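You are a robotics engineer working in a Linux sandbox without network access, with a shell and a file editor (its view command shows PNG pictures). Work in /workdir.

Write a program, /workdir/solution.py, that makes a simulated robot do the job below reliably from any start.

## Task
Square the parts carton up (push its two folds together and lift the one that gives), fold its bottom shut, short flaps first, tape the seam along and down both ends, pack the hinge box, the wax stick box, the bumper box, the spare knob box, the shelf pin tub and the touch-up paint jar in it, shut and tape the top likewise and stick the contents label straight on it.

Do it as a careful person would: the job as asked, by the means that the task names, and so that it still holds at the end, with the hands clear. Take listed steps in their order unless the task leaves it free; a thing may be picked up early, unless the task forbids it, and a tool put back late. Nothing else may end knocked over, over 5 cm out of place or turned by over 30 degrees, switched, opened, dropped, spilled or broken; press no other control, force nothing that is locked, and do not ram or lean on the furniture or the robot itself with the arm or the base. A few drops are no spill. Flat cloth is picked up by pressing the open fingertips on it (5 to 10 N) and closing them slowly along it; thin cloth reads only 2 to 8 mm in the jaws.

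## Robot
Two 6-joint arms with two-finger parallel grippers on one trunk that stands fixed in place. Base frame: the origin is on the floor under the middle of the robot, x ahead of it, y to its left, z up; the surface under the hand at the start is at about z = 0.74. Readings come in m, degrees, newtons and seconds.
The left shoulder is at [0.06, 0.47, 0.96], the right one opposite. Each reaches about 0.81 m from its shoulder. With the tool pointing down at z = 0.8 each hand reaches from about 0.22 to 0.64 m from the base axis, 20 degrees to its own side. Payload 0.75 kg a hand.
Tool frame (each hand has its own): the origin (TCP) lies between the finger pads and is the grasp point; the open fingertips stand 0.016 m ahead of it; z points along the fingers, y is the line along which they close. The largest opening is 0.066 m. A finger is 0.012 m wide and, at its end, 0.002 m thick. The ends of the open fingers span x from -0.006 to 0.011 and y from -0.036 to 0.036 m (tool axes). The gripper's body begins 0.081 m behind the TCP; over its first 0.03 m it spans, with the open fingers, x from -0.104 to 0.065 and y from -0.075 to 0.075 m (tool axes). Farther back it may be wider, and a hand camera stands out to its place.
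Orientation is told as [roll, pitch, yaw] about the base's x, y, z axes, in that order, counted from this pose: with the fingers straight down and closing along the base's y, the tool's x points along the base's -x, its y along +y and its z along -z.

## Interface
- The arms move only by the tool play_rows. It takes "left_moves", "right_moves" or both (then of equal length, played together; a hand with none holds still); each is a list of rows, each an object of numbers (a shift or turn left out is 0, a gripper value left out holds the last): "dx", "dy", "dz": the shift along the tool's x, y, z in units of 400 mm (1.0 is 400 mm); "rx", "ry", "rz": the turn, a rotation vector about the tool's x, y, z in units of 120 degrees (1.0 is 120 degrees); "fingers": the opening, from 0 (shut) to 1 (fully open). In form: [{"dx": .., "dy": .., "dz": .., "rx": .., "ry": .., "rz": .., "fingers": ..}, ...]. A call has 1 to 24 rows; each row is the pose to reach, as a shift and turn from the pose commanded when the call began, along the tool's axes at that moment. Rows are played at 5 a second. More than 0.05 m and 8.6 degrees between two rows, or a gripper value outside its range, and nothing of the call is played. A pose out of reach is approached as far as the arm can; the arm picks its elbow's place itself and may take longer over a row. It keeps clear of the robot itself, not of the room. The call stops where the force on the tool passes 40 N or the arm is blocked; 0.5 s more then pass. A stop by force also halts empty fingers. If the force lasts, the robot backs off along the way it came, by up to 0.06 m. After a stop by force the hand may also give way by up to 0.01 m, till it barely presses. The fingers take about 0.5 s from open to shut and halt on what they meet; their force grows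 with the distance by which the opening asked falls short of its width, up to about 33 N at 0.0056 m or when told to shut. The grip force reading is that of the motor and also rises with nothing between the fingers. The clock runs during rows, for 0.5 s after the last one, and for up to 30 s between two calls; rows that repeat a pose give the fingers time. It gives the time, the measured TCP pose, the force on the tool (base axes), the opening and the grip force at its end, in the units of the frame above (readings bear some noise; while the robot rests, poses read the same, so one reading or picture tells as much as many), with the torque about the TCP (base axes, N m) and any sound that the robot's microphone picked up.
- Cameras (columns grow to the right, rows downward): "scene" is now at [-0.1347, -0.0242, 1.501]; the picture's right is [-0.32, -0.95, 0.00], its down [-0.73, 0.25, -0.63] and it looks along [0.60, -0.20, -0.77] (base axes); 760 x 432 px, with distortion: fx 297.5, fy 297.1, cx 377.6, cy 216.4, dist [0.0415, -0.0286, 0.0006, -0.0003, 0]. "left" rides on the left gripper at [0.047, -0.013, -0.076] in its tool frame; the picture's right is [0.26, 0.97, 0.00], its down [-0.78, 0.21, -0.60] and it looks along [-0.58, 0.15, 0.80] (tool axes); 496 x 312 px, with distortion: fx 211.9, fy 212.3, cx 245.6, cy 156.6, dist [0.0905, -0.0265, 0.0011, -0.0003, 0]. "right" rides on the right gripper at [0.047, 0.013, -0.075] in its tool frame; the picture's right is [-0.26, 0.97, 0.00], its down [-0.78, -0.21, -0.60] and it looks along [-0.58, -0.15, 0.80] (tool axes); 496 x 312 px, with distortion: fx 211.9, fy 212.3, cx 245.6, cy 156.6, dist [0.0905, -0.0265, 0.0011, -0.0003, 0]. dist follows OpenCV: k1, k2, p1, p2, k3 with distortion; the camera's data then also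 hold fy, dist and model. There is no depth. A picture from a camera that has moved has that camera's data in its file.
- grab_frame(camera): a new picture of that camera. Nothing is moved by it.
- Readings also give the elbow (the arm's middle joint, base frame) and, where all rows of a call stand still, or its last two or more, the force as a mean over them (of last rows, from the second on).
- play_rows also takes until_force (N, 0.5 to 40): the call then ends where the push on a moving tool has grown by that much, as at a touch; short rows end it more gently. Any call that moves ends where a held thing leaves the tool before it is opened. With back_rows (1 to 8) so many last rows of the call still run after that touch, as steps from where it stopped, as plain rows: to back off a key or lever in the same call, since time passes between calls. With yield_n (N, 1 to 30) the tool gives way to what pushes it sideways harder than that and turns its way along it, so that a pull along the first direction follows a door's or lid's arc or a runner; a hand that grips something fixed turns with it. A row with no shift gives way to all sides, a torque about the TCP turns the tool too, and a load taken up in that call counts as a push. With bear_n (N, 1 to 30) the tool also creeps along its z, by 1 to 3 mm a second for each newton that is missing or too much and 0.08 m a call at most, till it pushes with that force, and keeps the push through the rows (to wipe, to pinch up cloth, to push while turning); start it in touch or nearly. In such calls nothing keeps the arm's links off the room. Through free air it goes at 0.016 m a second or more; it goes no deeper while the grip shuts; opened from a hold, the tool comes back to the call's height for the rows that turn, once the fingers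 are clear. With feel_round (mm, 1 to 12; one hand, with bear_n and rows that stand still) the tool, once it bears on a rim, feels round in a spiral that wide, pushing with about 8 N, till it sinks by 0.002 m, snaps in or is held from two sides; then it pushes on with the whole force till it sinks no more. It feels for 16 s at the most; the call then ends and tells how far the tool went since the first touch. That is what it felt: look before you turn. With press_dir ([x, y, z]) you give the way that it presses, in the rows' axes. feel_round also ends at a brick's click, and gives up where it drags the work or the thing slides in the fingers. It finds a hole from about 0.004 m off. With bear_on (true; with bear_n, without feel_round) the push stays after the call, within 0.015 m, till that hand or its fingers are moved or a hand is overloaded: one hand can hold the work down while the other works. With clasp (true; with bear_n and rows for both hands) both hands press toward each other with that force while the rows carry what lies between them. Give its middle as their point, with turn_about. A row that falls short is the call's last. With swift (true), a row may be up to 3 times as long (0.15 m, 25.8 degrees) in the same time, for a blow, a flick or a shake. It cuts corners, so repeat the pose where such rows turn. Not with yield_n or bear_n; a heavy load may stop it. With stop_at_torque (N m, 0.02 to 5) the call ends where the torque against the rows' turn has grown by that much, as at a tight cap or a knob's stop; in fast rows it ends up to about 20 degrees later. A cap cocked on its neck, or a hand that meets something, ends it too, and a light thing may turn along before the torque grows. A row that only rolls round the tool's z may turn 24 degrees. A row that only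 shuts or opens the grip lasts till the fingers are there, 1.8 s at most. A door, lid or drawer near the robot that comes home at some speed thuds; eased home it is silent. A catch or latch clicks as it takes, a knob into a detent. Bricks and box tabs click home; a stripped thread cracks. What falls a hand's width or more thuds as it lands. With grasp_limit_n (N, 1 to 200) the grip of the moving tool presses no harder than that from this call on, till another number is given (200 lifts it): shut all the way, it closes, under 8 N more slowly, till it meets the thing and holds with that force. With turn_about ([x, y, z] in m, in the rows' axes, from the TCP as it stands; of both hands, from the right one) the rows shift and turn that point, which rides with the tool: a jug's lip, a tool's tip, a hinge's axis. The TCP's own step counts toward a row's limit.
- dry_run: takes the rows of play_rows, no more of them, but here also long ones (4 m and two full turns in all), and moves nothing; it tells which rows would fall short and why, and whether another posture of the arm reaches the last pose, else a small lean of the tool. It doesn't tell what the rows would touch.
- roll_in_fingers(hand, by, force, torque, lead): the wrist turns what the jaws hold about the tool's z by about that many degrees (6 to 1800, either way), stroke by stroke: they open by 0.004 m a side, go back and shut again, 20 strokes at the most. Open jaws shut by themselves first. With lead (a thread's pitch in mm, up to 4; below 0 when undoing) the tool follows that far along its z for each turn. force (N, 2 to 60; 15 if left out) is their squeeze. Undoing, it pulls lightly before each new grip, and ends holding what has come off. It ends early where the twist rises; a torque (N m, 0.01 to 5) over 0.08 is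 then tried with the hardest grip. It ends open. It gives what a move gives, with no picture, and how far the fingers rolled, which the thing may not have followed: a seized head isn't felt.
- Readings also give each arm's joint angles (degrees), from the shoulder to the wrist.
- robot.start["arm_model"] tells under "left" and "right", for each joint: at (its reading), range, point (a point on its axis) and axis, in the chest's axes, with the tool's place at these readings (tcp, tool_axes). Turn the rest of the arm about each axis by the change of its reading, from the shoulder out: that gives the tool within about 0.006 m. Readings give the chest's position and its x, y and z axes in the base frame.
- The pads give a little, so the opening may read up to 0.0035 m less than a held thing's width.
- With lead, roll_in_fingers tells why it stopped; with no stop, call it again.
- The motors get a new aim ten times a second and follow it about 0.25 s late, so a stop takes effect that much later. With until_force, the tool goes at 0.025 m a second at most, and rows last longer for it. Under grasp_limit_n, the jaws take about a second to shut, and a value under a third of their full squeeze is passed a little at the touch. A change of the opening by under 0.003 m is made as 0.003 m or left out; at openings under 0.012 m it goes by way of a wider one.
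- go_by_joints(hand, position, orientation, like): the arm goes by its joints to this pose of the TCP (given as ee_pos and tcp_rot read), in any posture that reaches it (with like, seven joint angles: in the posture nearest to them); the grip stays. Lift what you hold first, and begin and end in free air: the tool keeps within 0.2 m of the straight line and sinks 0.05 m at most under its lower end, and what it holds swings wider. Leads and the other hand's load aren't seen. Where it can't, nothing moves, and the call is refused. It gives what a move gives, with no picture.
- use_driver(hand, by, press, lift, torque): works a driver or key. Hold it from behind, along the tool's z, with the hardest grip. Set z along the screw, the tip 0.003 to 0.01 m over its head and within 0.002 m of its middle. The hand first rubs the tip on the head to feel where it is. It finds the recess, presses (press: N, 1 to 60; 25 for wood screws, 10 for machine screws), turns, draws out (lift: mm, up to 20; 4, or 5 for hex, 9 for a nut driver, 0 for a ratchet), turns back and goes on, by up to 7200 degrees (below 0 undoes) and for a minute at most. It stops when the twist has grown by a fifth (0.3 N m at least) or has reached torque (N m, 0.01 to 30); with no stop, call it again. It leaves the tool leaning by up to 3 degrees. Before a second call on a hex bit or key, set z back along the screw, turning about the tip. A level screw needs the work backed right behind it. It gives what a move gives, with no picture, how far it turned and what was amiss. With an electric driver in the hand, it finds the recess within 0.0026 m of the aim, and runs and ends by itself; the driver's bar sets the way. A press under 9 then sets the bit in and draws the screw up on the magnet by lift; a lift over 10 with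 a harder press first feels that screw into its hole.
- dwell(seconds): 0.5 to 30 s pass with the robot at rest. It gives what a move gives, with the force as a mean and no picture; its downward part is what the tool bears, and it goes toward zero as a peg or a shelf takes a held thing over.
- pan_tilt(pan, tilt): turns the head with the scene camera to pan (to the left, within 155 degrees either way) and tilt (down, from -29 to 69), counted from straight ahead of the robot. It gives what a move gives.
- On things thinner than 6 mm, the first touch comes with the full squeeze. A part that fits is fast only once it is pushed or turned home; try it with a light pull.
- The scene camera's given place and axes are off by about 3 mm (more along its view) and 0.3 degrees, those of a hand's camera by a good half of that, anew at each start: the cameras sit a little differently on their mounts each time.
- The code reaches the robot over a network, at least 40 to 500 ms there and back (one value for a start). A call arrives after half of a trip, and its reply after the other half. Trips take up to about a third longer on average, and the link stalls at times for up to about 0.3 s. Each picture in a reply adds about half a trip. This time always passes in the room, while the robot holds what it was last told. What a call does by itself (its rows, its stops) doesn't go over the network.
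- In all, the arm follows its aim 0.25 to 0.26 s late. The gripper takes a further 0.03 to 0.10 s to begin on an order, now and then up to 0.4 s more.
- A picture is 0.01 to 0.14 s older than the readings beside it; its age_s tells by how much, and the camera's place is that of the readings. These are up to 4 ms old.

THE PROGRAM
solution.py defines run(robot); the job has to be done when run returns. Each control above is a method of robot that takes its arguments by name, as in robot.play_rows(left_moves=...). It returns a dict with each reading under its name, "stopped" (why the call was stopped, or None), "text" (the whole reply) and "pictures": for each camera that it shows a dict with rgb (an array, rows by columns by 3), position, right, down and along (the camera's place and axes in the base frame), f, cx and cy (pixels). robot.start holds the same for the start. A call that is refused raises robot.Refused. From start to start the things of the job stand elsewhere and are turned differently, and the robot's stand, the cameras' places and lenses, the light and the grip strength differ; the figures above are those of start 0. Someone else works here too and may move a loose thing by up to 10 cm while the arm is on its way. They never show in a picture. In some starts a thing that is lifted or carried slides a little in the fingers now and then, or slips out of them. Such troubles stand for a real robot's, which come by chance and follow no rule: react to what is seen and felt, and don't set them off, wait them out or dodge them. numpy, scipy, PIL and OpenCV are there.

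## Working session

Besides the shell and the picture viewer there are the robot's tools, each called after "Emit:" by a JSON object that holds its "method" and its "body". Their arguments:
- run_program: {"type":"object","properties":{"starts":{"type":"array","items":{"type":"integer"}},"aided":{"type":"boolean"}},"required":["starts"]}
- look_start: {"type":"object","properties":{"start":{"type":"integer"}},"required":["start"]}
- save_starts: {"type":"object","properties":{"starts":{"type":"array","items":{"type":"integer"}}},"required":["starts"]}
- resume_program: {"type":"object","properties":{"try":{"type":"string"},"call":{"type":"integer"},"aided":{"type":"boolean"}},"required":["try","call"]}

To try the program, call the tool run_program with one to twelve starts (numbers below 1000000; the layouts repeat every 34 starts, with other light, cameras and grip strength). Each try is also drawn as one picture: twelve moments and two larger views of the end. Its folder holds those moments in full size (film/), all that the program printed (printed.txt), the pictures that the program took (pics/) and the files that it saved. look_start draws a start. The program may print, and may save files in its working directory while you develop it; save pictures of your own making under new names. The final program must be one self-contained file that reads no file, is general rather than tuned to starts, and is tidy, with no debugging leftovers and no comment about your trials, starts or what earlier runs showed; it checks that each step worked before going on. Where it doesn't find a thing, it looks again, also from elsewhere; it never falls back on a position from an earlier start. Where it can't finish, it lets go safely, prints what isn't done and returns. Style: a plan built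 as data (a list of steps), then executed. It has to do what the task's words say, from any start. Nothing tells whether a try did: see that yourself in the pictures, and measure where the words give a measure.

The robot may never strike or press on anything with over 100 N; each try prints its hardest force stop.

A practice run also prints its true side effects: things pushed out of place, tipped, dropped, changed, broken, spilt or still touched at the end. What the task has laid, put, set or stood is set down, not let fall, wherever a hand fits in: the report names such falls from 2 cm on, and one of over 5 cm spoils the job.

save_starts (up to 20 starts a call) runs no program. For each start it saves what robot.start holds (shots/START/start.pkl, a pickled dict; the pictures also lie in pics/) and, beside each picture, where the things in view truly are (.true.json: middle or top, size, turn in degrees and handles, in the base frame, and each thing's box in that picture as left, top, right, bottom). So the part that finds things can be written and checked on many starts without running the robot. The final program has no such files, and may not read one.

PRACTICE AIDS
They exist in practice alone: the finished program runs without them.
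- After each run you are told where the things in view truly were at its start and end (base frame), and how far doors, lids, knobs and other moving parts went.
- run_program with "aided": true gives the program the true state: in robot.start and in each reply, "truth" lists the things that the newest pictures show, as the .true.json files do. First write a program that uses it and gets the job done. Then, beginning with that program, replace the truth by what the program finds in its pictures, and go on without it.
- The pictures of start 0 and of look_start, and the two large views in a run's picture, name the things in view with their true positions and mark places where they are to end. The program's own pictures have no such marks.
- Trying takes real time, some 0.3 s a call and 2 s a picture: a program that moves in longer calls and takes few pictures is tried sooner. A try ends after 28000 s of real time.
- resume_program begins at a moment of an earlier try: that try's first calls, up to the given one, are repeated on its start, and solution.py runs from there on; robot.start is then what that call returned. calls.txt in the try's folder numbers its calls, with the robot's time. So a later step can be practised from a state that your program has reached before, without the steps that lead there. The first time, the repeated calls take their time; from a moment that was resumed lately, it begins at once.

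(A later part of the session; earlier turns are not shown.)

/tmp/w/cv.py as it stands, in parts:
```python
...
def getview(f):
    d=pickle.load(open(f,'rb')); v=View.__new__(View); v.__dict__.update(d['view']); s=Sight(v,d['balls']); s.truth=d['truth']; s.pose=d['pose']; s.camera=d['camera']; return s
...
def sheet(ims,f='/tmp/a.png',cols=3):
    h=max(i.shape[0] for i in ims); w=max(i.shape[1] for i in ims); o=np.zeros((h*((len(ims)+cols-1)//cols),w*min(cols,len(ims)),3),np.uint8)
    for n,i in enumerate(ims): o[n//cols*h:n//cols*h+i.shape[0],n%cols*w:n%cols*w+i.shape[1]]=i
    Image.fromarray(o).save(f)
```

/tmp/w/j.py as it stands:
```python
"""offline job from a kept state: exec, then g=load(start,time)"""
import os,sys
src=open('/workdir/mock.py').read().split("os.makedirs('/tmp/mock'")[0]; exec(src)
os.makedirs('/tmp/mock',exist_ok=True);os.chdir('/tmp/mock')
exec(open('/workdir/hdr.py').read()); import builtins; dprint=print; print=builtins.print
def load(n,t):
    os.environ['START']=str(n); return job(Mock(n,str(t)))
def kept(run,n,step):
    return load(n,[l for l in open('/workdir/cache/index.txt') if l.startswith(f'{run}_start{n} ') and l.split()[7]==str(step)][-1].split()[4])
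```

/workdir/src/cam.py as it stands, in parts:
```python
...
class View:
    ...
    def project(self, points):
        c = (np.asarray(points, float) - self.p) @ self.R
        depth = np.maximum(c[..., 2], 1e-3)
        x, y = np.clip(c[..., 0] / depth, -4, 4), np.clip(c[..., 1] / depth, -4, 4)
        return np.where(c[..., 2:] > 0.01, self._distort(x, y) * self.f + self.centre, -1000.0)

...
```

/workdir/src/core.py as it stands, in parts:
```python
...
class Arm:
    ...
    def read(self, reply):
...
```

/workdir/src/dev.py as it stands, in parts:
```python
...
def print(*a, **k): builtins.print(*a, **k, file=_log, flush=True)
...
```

```bash
cd /workdir; sed -n '/== 8 /,$p' runs/093_start121/log.txt | cut -c1-220
```

```text
== 8 square the carton up t=323 real 362
  best 0.0123 86
  goal [ 0.354 -0.305  0.74 ] -96
#197 see flat carton at [ 0.409 -0.246] -89.5 [0.39 0.93]
#198 see flat carton at [ 0.409 -0.246] -89.4 [0.39 0.91]
#200 see flat carton at [ 0.409 -0.246] -89.5 err [-0. -0.] [0.34 0.9 ]
#204 see flat carton at [ 0.362 -0.294] -93.5 err [-0.  1.] [0.43 0.9 ]
#205 see flat carton at [ 0.362 -0.294] -93.5 err [-0.  1.] [0.43 0.91]
#207 see flat carton at [ 0.362 -0.294] -93.5 err [-0.  1.] [0.43 0.92]
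#210 see flat carton at [ 0.36  -0.307] -95.1 err [-1.  0.] [0.42 0.93]
#211 see flat carton at [ 0.36  -0.307] -95.1 err [-1.  0.] [0.42 0.9 ]
#216 see flat carton at [ 0.359 -0.307] -95.1 err [-1.  0.] [0.44 0.95]
   >> 222 ['stopped in row 5 (left hand): the force on the tool passed its limit at 40 N (the readings are from after the stop); the commanded pose is now the mea']
#222  l p[ 0.389 -0.091  0.752] e[-0.  0. -0.] dq[0. 0. 0. 0. 0. 0.] F[ 6. -8. -1.] o0.0
#223  l p[ 0.396 -0.086  0.752] e[ 7.  6. -0.] dq[ 0.8 -0.1  0.4 -0.1 -0.1  0.5] F[5. 2. 2.] o0.0
#223  r p[ 0.323 -0.507  0.769] e[ 2. -7.  2.] dq[-1.1 -0.1 -0.7 -0.2  0.5 -0.3] F[ -4. -10.   4.] o0.0661
#223  lw=2 
#225  r p[ 0.337 -0.344  0.931] e[-3. -8.  3.] dq[-1.2 -1.6  1.2 -0.  -0.2 -1.9] F[-2. -5.  6.] o0.0661
#225  lw=82 
#226  lw=16 
#227  r p[ 0.345 -0.212  0.881] e[-6. -4.  2.] dq[ 0.1 -1.4  1.6  0.1 -0.3 -0.7] F[ 1. -0. -0.] o0.0661
#227  lw=16 
#229  lw=16 
#230 see carton at [ 0.355 -0.256] -89.5 sh 28 fl [-16.   3.] err [-57. -64.  51.] -1.6 sh -46.5 true 0 -0 0 0 [0.64]
#231 see flat carton at [ 0.438 -0.193] -87.2 err [25. -2.] [0.29 0.54]
#236 see flat carton at [ 0.418 -0.194] -88.3 [0.29 0.45]
#239 see flat carton at [ 0.418 -0.195] -88.5 [0.28 0.45]
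Trouble: cannot find the flat carton
#242 see hinge box [1. 0.] 2 [0.83 0.9 ]
#242 see wax stick box [3. 2.] 1 [0.64 0.73]
#242 see bumper box [3. 4.] 1 [0.57 0.6 ]
#242 see spare knob box [1. 2.] -84 [0.65 0.79]
#242 see shelf pin tub [4. 4.] 0 [0.65 0.9 ]
#242 see touch-up paint jar [-0.  1.] 0 [0.73 0.93]
  best 0.0123 86
  goal [ 0.354 -0.305  0.74 ] -96
#245 see carton at [ 0.356 -0.259] -89.9 sh 32 fl [-18.   1.] [0.62]
#246 see flat carton at [ 0.419 -0.195] -88.3 [0.28 0.44]
#249 see flat carton at [ 0.438 -0.193] -87.4 [0.3  0.55]
#252 see flat carton at [ 0.418 -0.195] -88.4 [0.29 0.45]
Trouble: cannot find the flat carton
#255 see hinge box [1. 0.] 2 [0.83 0.9 ]
#255 see wax stick box [3. 2.] 1 [0.64 0.73]
#255 see bumper box [3. 4.] 0 [0.58 0.59]
#255 see spare knob box [1. 2.] -85 [0.45 0.79]
#255 see shelf pin tub [5. 3.] 0 [0.71 0.91]
#255 see touch-up paint jar [-1.  1.] 0 [0.73 0.93]
  best 0.0123 86
  goal [ 0.354 -0.305  0.74 ] -96
#258 see carton at [ 0.356 -0.26 ] -89.9 sh 32 fl [-17.   1.] [0.62]
#259 see flat carton at [ 0.419 -0.195] -88.2 [0.28 0.43]
#262 see flat carton at [ 0.418 -0.194] -88.3 [0.3  0.45]
#265 see flat carton at [ 0.418 -0.195] -88.4 [0.28 0.44]
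Trouble: cannot find the flat carton
#268 see hinge box [1. 0.] 2 [0.83 0.9 ]
#268 see wax stick box [3. 2.] 1 [0.64 0.73]
#268 see bumper box [3. 4.] 0 [0.57 0.58]
#268 see spare knob box [1. 2.] -85 [0.65 0.79]
#268 see shelf pin tub [4. 2.] 0 [0.71 0.93]
#268 see touch-up paint jar [-0.  1.] 0 [0.73 0.93]
  best 0.0123 86
  goal [ 0.354 -0.305  0.74 ] -96
#271 see carton at [ 0.356 -0.262] -90.0 sh 32 fl [-17.   1.] [0.63]
#272 see flat carton at [ 0.422 -0.194] -87.6 [0.29 0.49]
#275 see flat carton at [ 0.418 -0.194] -88.3 [0.3  0.45]
#278 see flat carton at [ 0.418 -0.195] -88.5 [0.29 0.45]
Trouble: cannot find the flat carton
#281 see hinge box [1. 0.] 2 [0.86 0.9 ]
#281 see wax stick box [2. 2.] 1 [0.63 0.73]
#281 see bumper box [3. 4.] 0 [0.55 0.58]
#281 see spare knob box [1. 2.] -85 [0.65 0.8 ]
#281 see shelf pin tub [4. 4.] 0 [0.7 0.9]
#281 see touch-up paint jar [0. 1.] 0 [0.73 0.94]
  best 0.0123 86
  goal [ 0.354 -0.305  0.74 ] -96
#284 see carton at [ 0.357 -0.261] -89.9 sh 32 fl [-16.   1.] [0.61]
#285 see flat carton at [ 0.419 -0.195] -88.2 [0.29 0.46]
#288 see flat carton at [ 0.418 -0.194] -88.3 [0.3  0.46]
#291 see flat carton at [ 0.269 -0.198] -89.4 [0.27 0.42]
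Trouble: cannot find the flat carton
#294 see hinge box [1. 0.] 2 [0.83 0.91]
#294 see wax stick box [2. 2.] 1 [0.64 0.72]
#294 see bumper box [3. 4.] 0 [0.53 0.59]
#294 see spare knob box [3. 3.] -82 [0.65 0.79]
#294 see shelf pin tub [4. 2.] 0 [0.73 0.95]
#294 see touch-up paint jar [0. 2.] 0 [0.69 0.93]
FAILED 8
```

```bash
cd /workdir; sed -n '/== 11 /,$p' runs/093_start139/log.txt | cut -c1-220 | head -120
```

```text
== 11 tape the bottom t=643 real 596
#322 see carton at [ 0.375 -0.128] -61.3 sh 3 fl [84. 51.] err [ 1. -2.  1.] 0.1 sh 1.9 true 88 49 47 [0.94]
#323 see carton at [ 0.374 -0.128] -61.2 sh 3 fl [83. 51.] err [ 1. -2.  1.] 0.3 sh 2.3 true 88 49 47 [0.95]
#330 see tape gun  [0.76 1.  ]
  tilt 10
#334 see tape gun [ 3. -1.] -2 [0.8 1. ]
  tilt 10
#338 see tape gun [ 1. -2.] -1 [0.84]
  tilt 10
#342 gun r p[ 0.564 -0.667  0.773] e[ 0. -0.  1.] dq[ 0.  -0.2  0.1 -0.3  0.1  0.4] F[-1.  0.  1.] o0.046
  gun 0.0234 29.6
#344  r p[ 0.561 -0.661  0.778] e[-2. -1. -8.] dq[-0.1  1.  -0.3 -0.2 -0.2  0.5] F[ 2. -1. -6.] o0.0226
   true   [0.0557 0.     0.0027] [ 0.   0.6 -0. ]
#346  r p[ 0.551 -0.579  0.825] e[-0. -1. -1.] dq[-0.2  0.  -0.2  0.3  0.1 -0.6] F[ 2.  1. -2.] o0.0218
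   true   [0.0558 0.     0.0026] [-0.  -1.4 -0. ]
#347  r p[ 0.551 -0.579  0.878] e[-0. -1. -7.] dq[-0.1  1.1 -0.3 -0.2 -0.2 -0.2] F[ 1.  0. -9.] o0.0218
   true   [0.0555 0.     0.0025] [-0.  -1.6 -0. ]
   >> 350 ['stopped in row 15 (right hand): the held thing left the tool; the commanded pose is now the measured one']
Trouble: something slipped out of the right hand
#356 see hinge box [ 3. -0.] 3 [0.93 0.93]
#356 see wax stick box [ 2. -1.] 1 [0.6  0.69]
#356 see bumper box [3. 0.] -0 [0.6  0.67]
#356 see spare knob box [6. 2.] 18 [0.77 0.85]
#356 see shelf pin tub [ 1. -3.] 0 [0.81 0.93]
#356 see touch-up paint jar [-1. -2.] 0 [0.66 0.87]
  fallen 1.0 [(90, -57, 0.49), (90, -58, 0.48), (-90, -63, 0.47), (90, 129, 0.45), (-90, 134, 0.45), (-90, 135, 0.45)]
#359 see tape gun  [1.  0.5]
  fallen 0.99 [(0, 119, 0.63), (0, 120, 0.63), (90, 126, 0.62), (0, 122, 0.53), (180, 126, 0.51), (90, 128, 0.5)]
#362 see tape gun  [0.99 0.63]
  fallen 1.0 [(-90, -66, 0.48), (90, -57, 0.48), (90, -57, 0.48), (-90, 133, 0.45), (90, 130, 0.44), (-90, 135, 0.42)]
#365 see tape gun  [1.  0.5]
Trouble: cannot find the tape gun
#368 see carton at [ 0.371 -0.123] -59.9 sh 3 fl [86. 51.] [0.92]
#369 see carton at [ 0.371 -0.123] -60.0 sh 3 fl [88. 51.] [0.92]
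#370 see carton at [ 0.371 -0.123] -60.0 sh 3 fl [89. 51.] [0.92]
  fallen 0.99 [(90, -58, 0.49), (90, 127, 0.48), (90, 129, 0.48), (90, -58, 0.48), (90, -57, 0.47), (-90, 133, 0.45)]
#373 see tape gun  [0.99 0.48]
  fallen 1.0 [(0, 121, 0.61), (0, 120, 0.58), (90, 128, 0.55), (0, 123, 0.53), (90, 129, 0.52), (180, 128, 0.51)]
#376 see tape gun  [1.   0.68]
  best 0.0127 168
  righting [ 0.354  -0.5267  0.769 ] 0.0 0 [-31.  18. 116.]
  fallen 1.0 [(0, 122, 0.63), (0, 122, 0.61), (0, 122, 0.61), (90, 129, 0.5), (-90, -69, 0.48), (90, 130, 0.47)]
#388 see tape gun  [1.   0.71]
  fallen 1.0 [(0, 119, 0.66), (0, 122, 0.58), (-90, -71, 0.48), (-90, -71, 0.48), (90, 126, 0.48), (-90, 131, 0.47)]
#391 see tape gun  [1.   0.68]
  best 0.0059 101
  righting [ 0.378  -0.5717  0.769 ] 0.0 0 [-16. -27. -60.]
  fallen 0.99 [(0, 122, 0.61), (0, 122, 0.58), (90, 129, 0.52), (90, 128, 0.5), (-90, -69, 0.48), (-90, 133, 0.47)]
#401 see tape gun  [0.99 0.68]
  fallen 1.0 [(-90, -72, 0.5), (90, -61, 0.49), (-90, -70, 0.48), (180, -62, 0.48), (0, 120, 0.47), (90, -62, 0.47)]
#404 see tape gun  [1.  0.5]
  fallen 0.99 [(0, 122, 0.68), (0, 122, 0.66), (0, 123, 0.61), (90, 125, 0.5), (-90, -69, 0.48), (90, 130, 0.48)]
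#407 see tape gun  [0.99 0.63]
  best 0.0069 49
  righting [ 0.378  -0.5717  0.769 ] 0.0 0 [-32.  18. 119.]
  fallen 0.99 [(0, 120, 0.68), (0, 118, 0.55), (-90, -71, 0.5), (90, -62, 0.5), (-90, -70, 0.48), (90, 124, 0.48)]
#417 see tape gun  [0.99 0.68]
  fallen 0.99 [(0, 119, 0.58), (-90, 127, 0.5), (-90, -72, 0.5), (-90, -71, 0.48), (90, -62, 0.47), (-90, -72, 0.46)]
#420 see tape gun  [0.99 0.63]
  fallen 1.0 [(0, 122, 0.66), (0, 122, 0.66), (0, 122, 0.53), (90, 125, 0.5), (-90, -69, 0.48), (-90, -69, 0.48)]
#423 see tape gun  [1.   0.63]
  best 0.009 41
  righting [ 0.378  -0.5717  0.769 ] 0.0 0 [ -8. -14. -58.]
  fallen 1.0 [(0, 120, 0.68), (-90, -71, 0.5), (180, 119, 0.5), (-90, -70, 0.48), (90, 127, 0.48), (0, 119, 0.47)]
#436 see tape gun  [1.   0.68]
  fallen 1.0 [(0, 118, 0.71), (-90, -72, 0.5), (-90, -71, 0.48), (-90, -71, 0.48), (180, 117, 0.48), (0, -61, 0.47)]
#439 see tape gun  [1.   0.66]
  fallen 1.0 [(0, 121, 0.66), (0, 123, 0.63), (-90, 137, 0.49), (-90, -69, 0.48), (-90, -69, 0.48), (90, 124, 0.48)]
#442 see tape gun  [1.   0.63]
  best 0.0083 41
  righting [ 0.378  -0.5717  0.769 ] 0.0 0 [ -8. -14. -58.]
  fallen 1.0 [(0, 120, 0.68), (0, 121, 0.63), (0, 120, 0.63), (90, 128, 0.57), (90, 124, 0.5), (180, 121, 0.5)]
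#453 see tape gun  [1.   0.71]
  fallen 0.99 [(0, 121, 0.66), (0, 120, 0.61), (90, 121, 0.52), (-90, -72, 0.52), (-90, -71, 0.48), (-90, -71, 0.48)]
#456 see tape gun  [0.99 0.66]
  fallen 1.0 [(0, 126, 0.55), (0, 123, 0.53), (0, 123, 0.53), (90, 131, 0.52), (-90, 136, 0.51), (180, 125, 0.5)]
#459 see tape gun  [1.   0.58]
Trouble: cannot find the tape gun
#462 see hinge box [ 3. -1.] 3 [0.93 0.93]
#462 see wax stick box [ 2. -1.] -0 [0.58 0.7 ]
#462 see bumper box [3. 0.] 0 [0.58 0.66]
#462 see spare knob box [8. 4.] -64 [0.57 0.85]
#462 see shelf pin tub [ 2. -3.] 0 [0.78 0.91]
#462 see touch-up paint jar [-2. -2.] 0 [0.64 0.85]
  fallen 0.99 [(0, 121, 0.63), (0, 121, 0.53), (90, -61, 0.52), (-90, -71, 0.5), (90, 131, 0.5), (-90, -70, 0.48)]
#465 see tape gun  [0.99 0.66]
  fallen 1.0 [(0, 120, 0.58), (-90, -71, 0.5), (90, 126, 0.5), (90, 128, 0.5), (-90, -71, 0.48), (-90, -71, 0.48)]
#468 see tape gun  [1.   0.61]
  fallen 0.99 [(0, 122, 0.63), (0, 124, 0.61), (-90, -70, 0.5), (-90, -69, 0.48), (-90, -69, 0.48), (90, 123, 0.48)]
#471 see tape gun  [0.99 0.66]
#474 see carton at [ 0.368 -0.118] -58.4 sh 3 fl [91. 51.] [0.93]
#475 see carton at [ 0.368 -0.118] -58.1 sh 2 fl [90. 51.] [0.94]
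#476 see carton at [ 0.368 -0.119] -58.0 sh 2 fl [88. 51.] [0.92]
  fallen 0.99 [(-90, -71, 0.5), (-90, -71, 0.5), (90, -62, 0.45), (90, -63, 0.45), (0, -72, 0.42), (-90, 130, 0.42)]
#479 see tape gun  [0.99 0.5 ]
  fallen 0.99 [(0, 119, 0.68), (-90, 128, 0.54), (-90, -72, 0.52), (90, -62, 0.49), (-90, -71, 0.48), (-90, -71, 0.48)]
#482 see tape gun  [0.99 0.68]
  best 0.0083 41
  righting [ 0.378  -0.5717  0.769 ] 0.0 0 [ -8. -14. -61.]
  fallen 0.99 [(0, 121, 0.68), (-90, -71, 0.5), (90, 124, 0.5), (-90, -70, 0.48), (-90, -70, 0.48), (90, -62, 0.48)]
#492 see tape gun  [0.99 0.68]
  fallen 1.0 [(0, 120, 0.66), (0, 120, 0.5), (-90, -72, 0.5), (-90, -71, 0.48), (-90, -71, 0.48), (90, 122, 0.48)]
#495 see tape gun  [1.   0.61]
  fallen 0.99 [(90, -61, 0.46), (-90, -69, 0.44), (90, -61, 0.43), (-90, 137, 0.42), (0, 127, 0.42), (90, 129, 0.42)]
#498 see tape gun  [0.99 0.46]
Trouble: cannot find the tape gun
#501 see hinge box [ 3. -1.] 4 [0.92 0.93]
#501 see wax stick box [ 2. -2.] -0 [0.56 0.69]
#501 see bumper box [3. 0.] -0 [0.59 0.67]
#501 see spare knob box [5. 1.] 13 [0.77 0.85]
#501 see shelf pin tub [ 3. -3.] 0 [0.8  0.91]
#501 see touch-up paint jar [-1. -2.] 0 [0.68 0.86]
  fallen 0.99 [(0, 121, 0.68), (0, 122, 0.68), (-90, -71, 0.5), (180, 125, 0.5), (-90, -70, 0.48), (-90, -70, 0.48)]
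#504 see tape gun  [0.99 0.71]
  fallen 1.0 [(0, 119, 0.71), (0, 119, 0.68), (0, 119, 0.68), (-90, 127, 0.53), (90, 121, 0.52), (90, 125, 0.5)]
#507 see tape gun  [1.   0.71]
#510 see carton at [ 0.368 -0.119] -57.9 sh 2 fl [86. 50.] [0.93]
#511 see carton at [ 0.368 -0.118] -58.1 sh 2 fl [89. 51.] [0.93]
#512 see carton at [ 0.368 -0.118] -58.0 sh 2 fl [89. 51.] [0.92]
  fallen 1.0 [(0, 122, 0.68), (0, 121, 0.66), (0, 121, 0.66), (90, 128, 0.55), (90, 127, 0.5), (180, 121, 0.5)]
```

View /workdir/runs/093_start139/film.png

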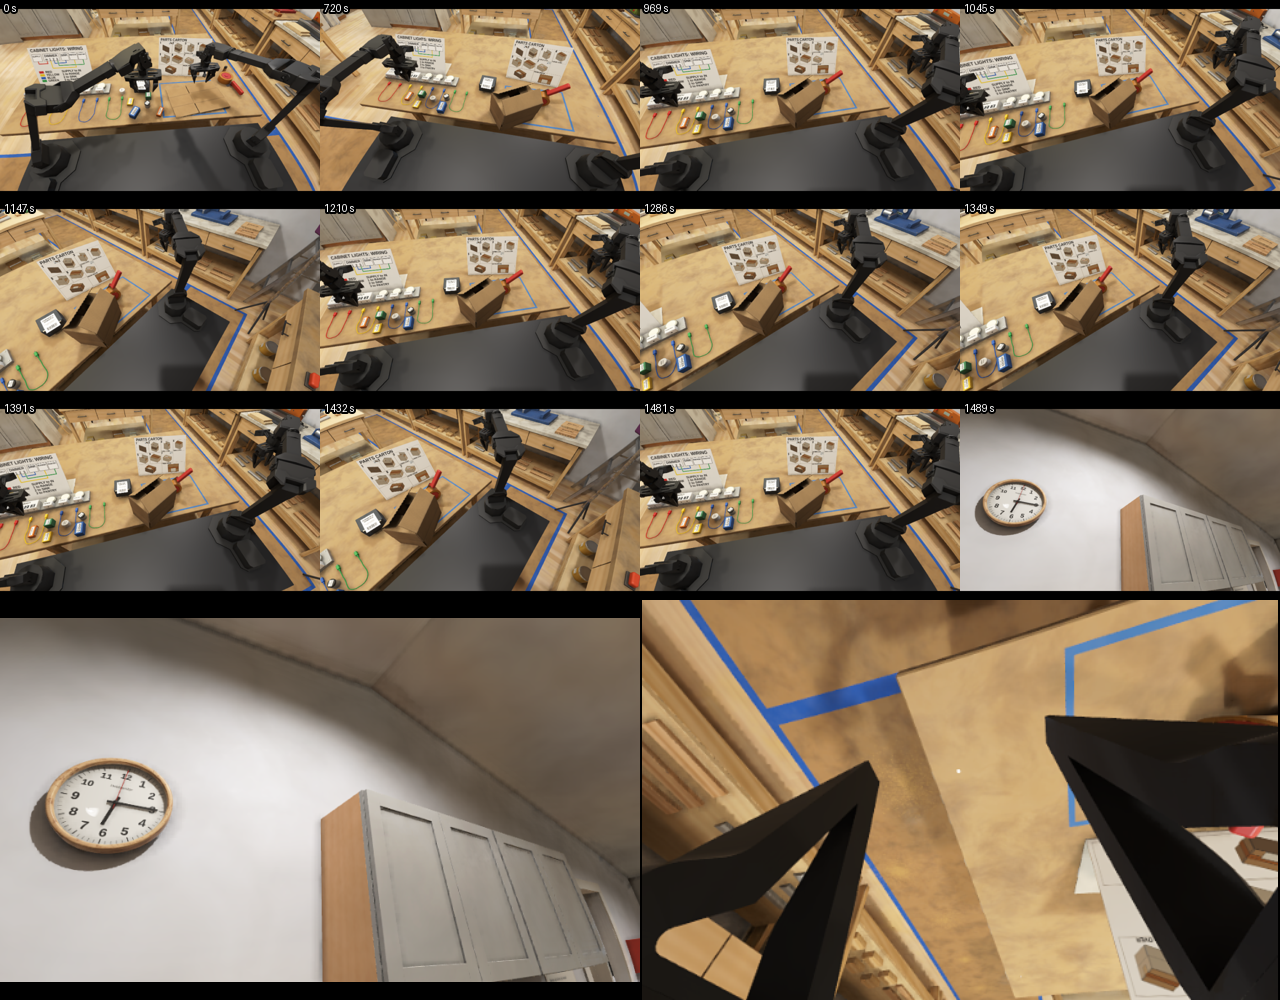

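View /workdir/runs/093_start121/film.png

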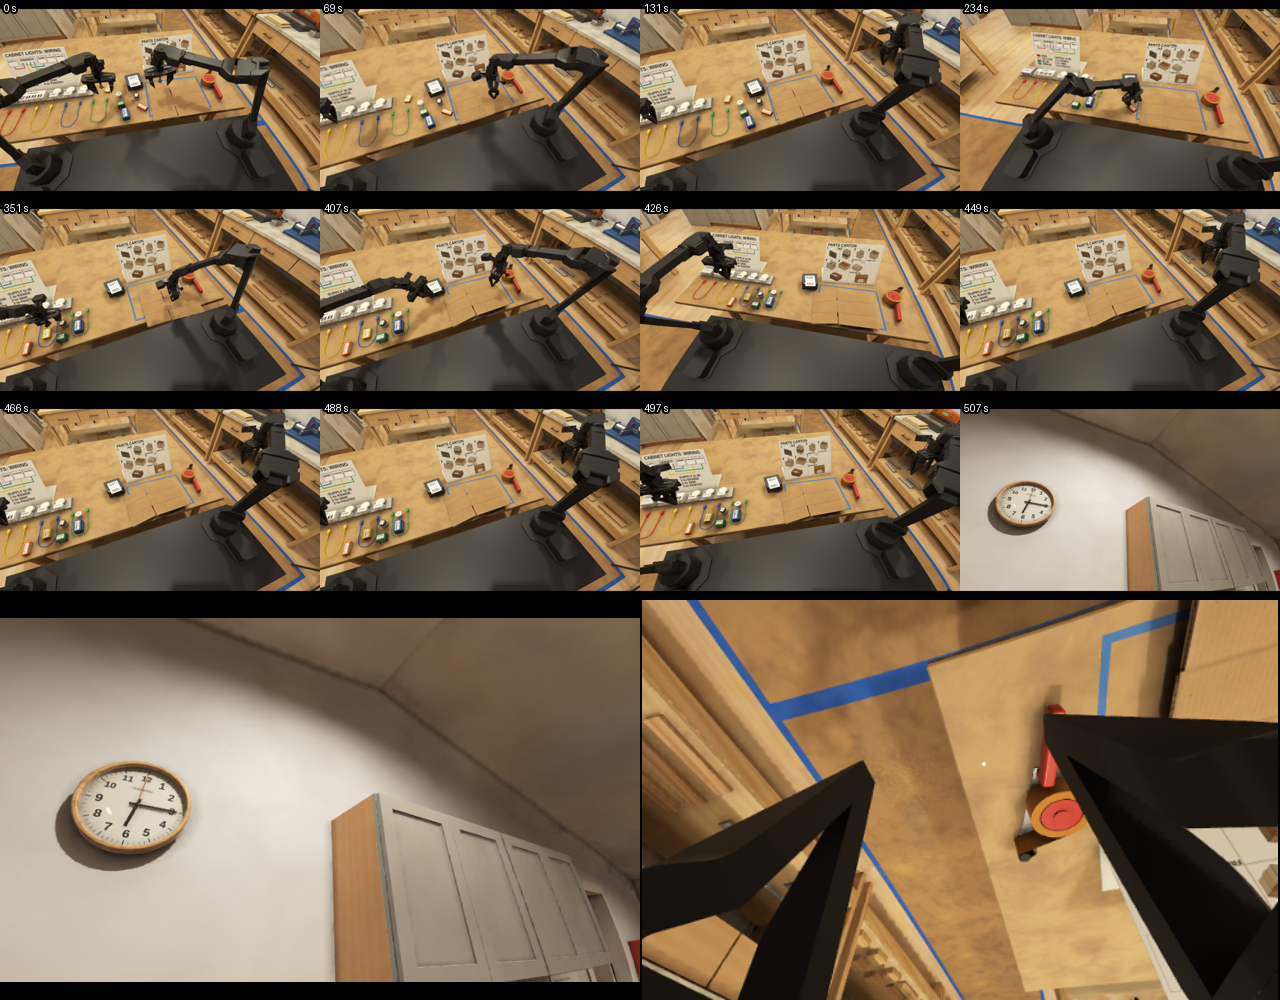

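```bash
cd /workdir; cat src/finding.py
```

```text
# ---------------------------------------------------------------- finding the things

def fit_item(item, views, reaches=(0.012, 0.006, 0.003), blocks=()):
    """The item moved to where the pictures show it, and how well it fits there."""
    def moved(x):
        return Item(item.name, vec(x[0], x[1], item.foot[2]), x[2], item.size)

    def shape(x):
        label = border(item.size[:2] * [0.8, 0.55], 1) + (item.foot[2] + item.size[2]) * Z
        return np.vstack([level_shape(label)(x), moved(x).points()])

    def edges(view, points):
        """The label of an oblong box counts too: in a bright light it stands out better than the box."""
        return [(item.tint, outline(view, points[4:], 4))] + [("grey", outline(view, points[:4]))] * (item.name in (HINGES, WAX, BUMPERS))

    x, share = fit_shape(shape, edges, [*item.foot[:2], item.yaw], vec(0.02, 0.02, 0.01 if item.round else 30), views, reaches,
                         lambda x: blocks)
    return moved(x), share


def filling(item, view):
    """How much of the item's outline the picture fills with its colours."""
    inner = in_and_around(view, item.points())[0].reshape(-1, 2)
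    inner = inner[view.shows(inner, 1)]
    if len(inner) < 20:
        return 0.0
    own, grey = (view.sample(view.tint(tint), inner) for tint in (item.tint, "grey"))
    return own.mean() if item.round else min(1.0, own.mean() / 0.3) * np.maximum(own, grey).mean()


def likeness(item, view):
    """How well the picture agrees with the item standing there, from 0 to about 1. All have a white label on top."""
    around = view.sample(view.tint(item.tint), in_and_around(view, item.points())[1]).mean()
    label, rim = (view.sample(view.light, view.project(ring(item.foot + item.size[2] * Z, r))) for r in (0.007, 0.0175))
    top = np.clip(0.3 + 3 * np.sort(label)[-5], 0, 1)
    if not item.round:
        return (filling(item, view) - around) * (0.5 + 0.5 * top)
    top *= np.clip(0.5 + (4 if item.name == TUB else -4) * (rim.mean() - 0.05), 0, 1)
    return (filling(item, view) - 0.6 * around) * (0.2 + 0.8 * top)


def find_item(name, view, low, high, blocks):
    """The likeliest place of an item between two corners of the bench, clear of the blocks, and how sure that is."""
    sample = Item(name, np.zeros(3), 0)
    xs, ys = grid(low, high, 0.003)
    own, white = (view.top_view(view.tint(tint), xs, ys, TABLE + sample.size[2]) for tint in (sample.tint, "white"))
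    label, rim, around = (ring(0, size[0] / 2) if sample.round else border(size)
                          for size in (0.35 * sample.size[:2], sample.size[:2] - 0.006, sample.size[:2] + 0.018))
    yaws = range(0, 1 if sample.round else 180, 12)
    scores = np.array([contrast(own, 0.003, rim, around, yaw) + 0.5 * contrast(white, 0.003, label, around if name == TUB else rim, yaw)
                       for yaw in yaws])

    def is_free(item):
        return distances(item.blocks()[0][0][None], stacked(blocks))[0] > 0.012 and view.sees(item.points(), blocks).mean() > 0.2

    options = [(0.0, sample)]
    guesses = [Item(name, vec(xs[i], ys[j], TABLE), yaws[scores[:, i, j].argmax()]) for i, j in peaks(scores.max(0), 40, 5)]
    for guess in sorted(filter(is_free, guesses), key=lambda guess: -likeness(guess, view))[:5]:
        for step in (0.006, 0.004):
            guess = max((Item(name, guess.foot + vec(dx, dy, 0), guess.yaw + turn) for turn in (0, -6, 6)[:len(yaws)]
                         for dx in (0, -step, step) for dy in (0, -step, step)), key=lambda item: likeness(item, view))
        if likeness(guess, view) > max(0.2, 0.8 * options[-1][0]):
            fitted, share = fit_item(guess, [view], blocks=blocks)
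            if is_free(fitted):
                options = sorted(options + [(share * likeness(fitted, view), fitted)], key=lambda option: option[0])
    return options[-1][::-1]


def level_shape(points):
    """The function that places points by x, y and yaw."""
    return lambda x: vec(x[0], x[1], 0) + points @ about_z(np.radians(x[2])).T


LEVEL_SPREAD = vec(0.02, 0.02, 10)


def find_label(view, low, high, level=LABEL_LEVEL, yaw=0.0):
    xs, ys = grid(low, high, 0.003)
    x, score = match(view.top_view(view.tint("white"), xs, ys, level), xs, ys, border(LABEL - 0.01), border(LABEL + 0.016),
                     yaw + np.arange(-44, 45, 4))
    return Feeder(x, x[2], level), score


def fit_label(feeder, views):
    def sheet(x):
        """A bright label looks a little larger than it is."""
        return level_shape(border(LABEL + x[3], 1) + feeder.middle[2] * Z)(x)

    x, share = fit_shape(sheet, lambda view, points: [("white", outline(view, points))], [*feeder.middle[:2], feeder.yaw, 0.002],
                         vec(*LEVEL_SPREAD, 0.001), views, (0.008, 0.004, 0.002))
    return Feeder(x, x[2], feeder.middle[2]), share


def fit_hanging_label(pinch, axes, view):
    """How far the label has pivoted from these axes between the fingertips at pinch, and how well it fits. It droops and twists."""
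    def sheet(x):
        thirds = [LABEL[0] / 3 * rot(Y, slope) @ X for slope in x[5:]]
        spine = np.cumsum([-LABEL[0] / 2 * X] + thirds, 0)
        points = np.vstack([spine + LABEL[1] / 2 * Y, spine[::-1] - LABEL[1] / 2 * Y]) - PINCH
        return pinch + x[:3] + points @ (axes @ rot(Z, x[3] - 3) @ rot(X, x[4] + 13)).T

    edges, spread = [("bright", [(k, (k + 1) % 8) for k in range(8)])], vec(0.005, 0.005, 0.003, 10, 8, 5, 5, 5)
    x, share = max((fit_shape(sheet, lambda view, points: edges, [0, 0, 0, pivot, 0, 7, 25, 31], spread, [view], (0.012, 0.006, 0.003))
                    for pivot in (0, -12, 12, -25, 25)), key=lambda fit: fit[1])
    return x[3], share


def find_card(view, mark):
    """The instruction card that stands behind the marked place, as a block that begins at its lower edge."""
    xs, ys = grid(mark + vec(0.17, -0.3, 0), mark + vec(0.4, 0.45, 0), 0.004)
    edge = np.linspace(-0.2 * Y, 0.2 * Y, 40)
    x, score = match(view.top_view(view.tint("white"), xs, ys, TABLE), xs, ys, np.vstack([edge + 0.006 * X, edge + 0.014 * X]),
                     np.vstack([edge - 0.008 * X, edge - 0.02 * X, 1.2 * edge[[0, 1, 2, -3, -2, -1]] + 0.006 * X]), range(-27, 28, 3))
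    if score < 0.25:
        return block(mark + vec(0.28, 0.05, 0.13), (0.2, 0.56, 0.26))
    return block(vec(*x[:2], TABLE + 0.13) + 0.1 * heading(x[2]), (0.2, 0.44, 0.26), rot(Z, x[2]))


def find_gun(view, low, high):
    xs, ys = grid(low, high, 0.003)
    plus = np.vstack([ring(HUB, 0.025), border((0.11, 0.006), 5) + 0.005 * X])
    minus = np.vstack([ring(HUB, 0.048), border((0.15, 0.075), 5)])
    x, score = match(view.top_view(view.tint("red"), xs, ys, GUN_LEVEL + 0.02), xs, ys, plus, minus, range(-60, 61, 4))
    return Gun(x, x[2]), score


def gun_edges(view, points):
    return [("red", outline(view, points[:18]) + outline(view, points[18:], 18))]


def fallen_gun_edges(view, points):
    return [("orange", outline(view, points[:36])), ("red", outline(view, points[36:], 36))]


def fit_gun(gun, views):
    points, edges = (np.vstack([GUN_ROLL, GUN_RED[18:]]), fallen_gun_edges) if gun.roll else (GUN_RED, gun_edges)
    x, share = fit_shape(lambda x: Gun(x, x[2], gun.roll).at(points), edges, [*gun.handle[:2], gun.yaw], LEVEL_SPREAD, views,
                         (0.014, 0.007, 0.003))
    return Gun(x, wrap(x[2]), gun.roll), share


def find_fallen_gun(view, low, high):
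    """The gun in any of the ways in which it can rest, found by its handle."""
    xs, ys = grid(low, high, 0.003)
    bar = np.linspace(-0.05 * X, 0.05 * X, 12)
    x, score = match(view.top_view(view.tint("red"), xs, ys, GUN_LEVEL + 0.005), xs, ys, bar,
                     np.vstack([bar + 0.035 * Y, bar - 0.035 * Y]), range(0, 180, 6))
    fits = [fit_gun(Gun(x + shift * heading(yaw), yaw, roll), [view])
            for roll, yaw, shift in product((0, -90, 90, 180), (x[2], x[2] - 180), (-0.025, -0.005, 0.015))]
    print('  fallen', round(score, 2), [(gun.roll, round(gun.yaw), round(share, 2)) for gun, share in sorted(fits, key=lambda fit: -fit[1])[:6]])  # DEV
    return max(fits, key=lambda fit: fit[1] + (fit[0].roll == 0 and fit[1] > 0.85))[0], score


def fit_grip(points, edges, grip, pose, views, reaches):
    """A grip as the pictures show it: the thing may have slid and pivoted between the fingers of a hand at this pose."""
    def changed(x):
        return grip[0] + vec(x[0], 0, x[1]), rot(Y, x[2]) @ grip[1]

    def shape(x):
        p, axes = changed(x)
        return pose[0] + (points - p) @ axes @ pose[1].T

    fits = []
    for slides, pivots in (((0,), (0, -12, 12, -26, 26)), ((-0.022, -0.045), range(-54, 55, 18))):
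        fits += [fit_shape(shape, edges, [slide, 0.0002 * abs(pivot), pivot], vec(0.01, 0.01, 15), views, reaches)
                 for slide, pivot in product(slides, pivots)]
        if max(share for _, share in fits) > 0.5:
            break
    x, share = max(fits, key=lambda fit: fit[1])
    return changed(x), share


def pivot_between(a, b):
    return float(np.linalg.norm(turn_of(a[1] @ b[1].T)))


def find_flat(view, low, high):
    xs, ys = grid(low, high, 0.002)
    light = view.top_view(view.light, xs, ys, TABLE + 0.011)
    dark = np.clip((cv2.GaussianBlur(light, (0, 0), 4) - light) / 0.1, -0.3, 1) * view.top_view(view.tint("wood"), xs, ys, TABLE + 0.011)
    lines = np.vstack([np.linspace(a, b, 30) for a, b in FLAT_LINES.reshape(-1, 2, 3)])
    beside = np.vstack([lines + 0.011 * heading(a) for a in (45, 135, 225, 315)])
    x, score = match(cv2.GaussianBlur(dark, (0, 0), 1), xs, ys, lines, beside, np.arange(-135, -44, 1.5))
    return Flat(x, x[2]), score


def fit_flat(flat, views):
    pairs = [(k, k + 1) for k in range(0, len(FLAT_LINES), 2)]
    x, share = fit_shape(level_shape(FLAT_LINES), lambda view, points: [("line", pairs)], [*flat.middle[:2], flat.yaw],
                         LEVEL_SPREAD, views, (0.008, 0.004, 0.002))
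    return Flat(x, x[2]), share


def fit_carton(carton, views, reaches=(0.016, 0.008, 0.004)):
    def moved(x):
        return Carton(x, x[2], carton.stance, x[3:5], x[5])

    spread = vec(0.02, 0.02, 10, 6, 10, 1 if carton.stance == UPRIGHT else 10)
    x, share = fit_shape(lambda x: moved(x).points(), lambda view, points: [("any", carton.edges())],
                         [*carton.centre[:2], carton.yaw, *carton.flaps, carton.shear], spread, views, reaches, lambda x: moved(x).blocks())
    return moved(x), share


def find_carton(carton, view):
    """The carton at the place near its last one where the picture has most of its edges."""
    slopes = np.dstack([cv2.Sobel(cv2.GaussianBlur(view.light, (0, 0), 1.5), -1, *way) for way in ((1, 0), (0, 1))])
    xs, ys = grid((-0.13, -0.13), (0.135, 0.135), 0.006)
    shifts, guesses = np.array([vec(x, y, 0) for x in xs for y in ys]), []
    for turn in range(-24, 25, 4):
        guess = Carton(carton.centre, carton.yaw + turn, carton.stance, carton.flaps, carton.shear)
        weights, _, normals = edge_points(view, guess.points(), guess.edges(), guess.blocks(), 7)
        if len(weights):
            across = (view.sample(slopes, view.project(shifts[:, None] + weights @ guess.points())) * normals).sum(2)
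            score = np.tanh(np.abs(across) / 0.35).mean(1).reshape(len(xs), len(ys))
            guesses += [(score[i, j], xs[i], ys[j], guess.yaw) for i, j in peaks(score, 3, 5)]
    fits = [fit_carton(Carton(carton.centre + vec(x, y, 0), yaw, carton.stance, carton.flaps, carton.shear), [view], (0.01, 0.006, 0.004))
            for _, x, y, yaw in sorted(guesses)[-6:]]
    return max(fits + [(carton, 0.0)], key=lambda fit: fit[1])


def tape_contrast(view, K, along, up):
    """How much more orange the carton is in its middle than at its sides; not a number where that is hidden."""
    points = np.array([K.at(along, across, up) for across in np.linspace(-0.07, 0.07, 29)])
    orange = view.sample(view.red - view.blue, view.project(points))
    return float(np.median(orange[11:18]) - np.median(np.r_[orange[:5], orange[-5:]])) if view.sees(points[11:18]).all() else np.nan


class Clutter:
    """A map of the bench: how far each place is from anything that lies there, and how far to the left its front is bare."""

    def __init__(self, views, mark):
        self.xs, self.ys = grid((0.15, -0.35), (0.75, 0.85), 0.003)
        x, y = np.meshgrid(self.xs, self.ys, indexing="ij")
        points, bare = np.stack([x, y, np.full_like(x, TABLE + 0.003)], -1), np.zeros(x.shape, bool)
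        taken = x < mark[0] - 0.19
        for view in views:
            seen = view.sees(points.reshape(-1, 3)).reshape(x.shape)
            odd = np.max([view.tint(name) for name in ("blue", "green", "yellow", "red", "grey")] + [view.tint("orange") - 0.25], 0)
            odd = view.sample(odd, view.project(points)) > 0.3
            odd &= y > mark[1] + 0.25
            taken, bare = taken | seen & odd, bare | seen & ~odd
        self.free = ndimage.distance_transform_edt(bare & ~taken) * 0.003
        front = (taken & (np.abs(x - mark[0] + 0.08) < 0.06) & (y > mark[1] + 0.48)).sum(0) > 5
        self.bare_to = self.ys[front].min(initial=self.ys[-1])

    def room(self, points):
        at = (np.asarray(points)[:, :2] - [self.xs[0], self.ys[0]]) / 0.003
        return float(ndimage.map_coordinates(self.free, at.T, order=1).min())


def share_inside(item, K, view):
    """How well the item fits a picture of the open carton's inside: in its berth, or else anywhere on the floor."""
    berth = BERTHS[item.name]
    floor = np.array([K.at(along, across, -0.095) for along in np.arange(-0.1, 0.11, 0.02) for across in np.arange(-0.06, 0.07, 0.02)])
    view.balance(floor)
    guesses = [Item(item.name, place, K.yaw + turn, item.size) for place in floor for turn in range(0, 1 if item.round else 180, 45)]
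    guesses.sort(key=lambda guess: -filling(guess, view))
    best = 0.0
    for guess in [Item(item.name, (*K.at(berth.last, berth.across)[:2], TABLE + berth.level), K.yaw, item.size)] + guesses[:30]:
        best = max(best, fit_item(guess, [view], blocks=K.blocks())[1])
        if best > 0.7:
            break
    return best
```

```bash
cd /workdir; ls runs/093_start139/views | tr '\n' ' ' | cut -c1-900; echo; sed -n 346,354p runs/093_start139/calls.txt; cat > /tmp/w/t82.py <<'E'
exec(open('/tmp/w/cv.py').read())
ims=[]
for f in ('0359s','0362s','0365s','0459s'):
    v=getview(f'/workdir/runs/093_start139/views/{f}.pkl')
    c=v.project(vec(.45,-.27,.8)[None])[0].astype(int)
    im=v.rgb[c[1]-80:c[1]+80,c[0]-110:c[0]+110]; ims.append(cv2.resize(im,None,fx=3,fy=3,interpolation=cv2.INTER_CUBIC))
    print({n:t for n,t in v.truth.items() if 'gun' in n or 'tape' in n})
sheet(ims,cols=2)
E
python3 /tmp/w/t82.py | cut -c1-400; grep -l "slipped out of the right" runs/*/log.txt | while read f; do echo $f $(grep -c "slipped out of the right" $f) $(grep -B3 "slipped out of the right" $f | grep ">>" | cut -c1-30 | tr '\n' ' ') $(grep -c righting $f) $(grep "FAILED" $f); done; ls -d runs/08[0-9]_* runs/09*_* | wc -l
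```

```text
0004s.pkl 0007s.pkl 0010s.pkl 0013l.pkl 0016l.pkl 0019l.pkl 0022l.pkl 0026l.pkl 0029l.pkl 0032l.pkl 0037r.pkl 0040r.pkl 0043r.pkl 0046r.pkl 0050r.pkl 0053r.pkl 0056r.pkl 0061s.pkl 0064s.pkl 0067s.pkl 0070s.pkl 0073s.pkl 0078l.pkl 0082l.pkl 0095s.pkl 0098l.pkl 0105l.pkl 0115s.pkl 0119l.pkl 0123l.pkl 0133s.pkl 0138l.pkl 0144l.pkl 0155s.pkl 0160l.pkl 0163l.pkl 0175s.pkl 0179s.pkl 0182s.pkl 0187l.pkl 0191l.pkl 0204l.pkl 0207l.pkl 0218s.pkl 0221s.pkl 0222s.pkl 0224s.pkl 0228s.pkl 0229s.pkl 0235s.pkl 0250s.pkl 0253s.pkl 0254s.pkl 0262s.pkl 0274s.pkl 0276s.pkl 0278s.pkl 0280s.pkl 0281s.pkl 0282s.pkl 0291s.pkl 0304s.pkl 0305s.pkl 0311s.pkl 0321s.pkl 0322s.pkl 0323s.pkl 0330s.pkl 0334s.pkl 0338r.pkl 0345r.pkl 0356s.pkl 0359s.pkl 0362s.pkl 0365s.pkl 0368s.pkl 0369s.pkl 0370s.pkl 0373s.pkl 0376s.pkl 0388s.pkl 0391s.pkl 0401s.pkl 0404s.pkl 0407s.pkl 0417s.pkl 0420s.pkl 0423s.pkl 0436s.pkl 0439s.pkl 

346 695.9 s play_rows
347 698.0 s play_rows
348 700.0 s play_rows
349 702.6 s play_rows
350 707.0 s play_rows
351 710.6 s play_rows
352 712.2 s go_by_joints
353 716.6 s play_rows
354 718.4 s pan_tilt
{}
{}
{}
{}
runs/082_start5/log.txt 1 >> 72 ['stopped in row 3 (r 0
runs/087_start1/log.txt 1 >> 574 ['stopped in row 9 ( 0 FAILED 11
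runs/088_start37/log.txt 1 >> 397 ['heard: thud', 'sto 0 FAILED 11
runs/088_start41/log.txt 1 >> 370 ['heard: thud, thud' 0 FAILED 11
runs/088_start43/log.txt 1 4 FAILED 21
runs/089_start34/log.txt 1 >> 749 ['heard: thud', 'sto 3
runs/093_start139/log.txt 1 >> 350 ['stopped in row 15 17 FAILED 11
110
```

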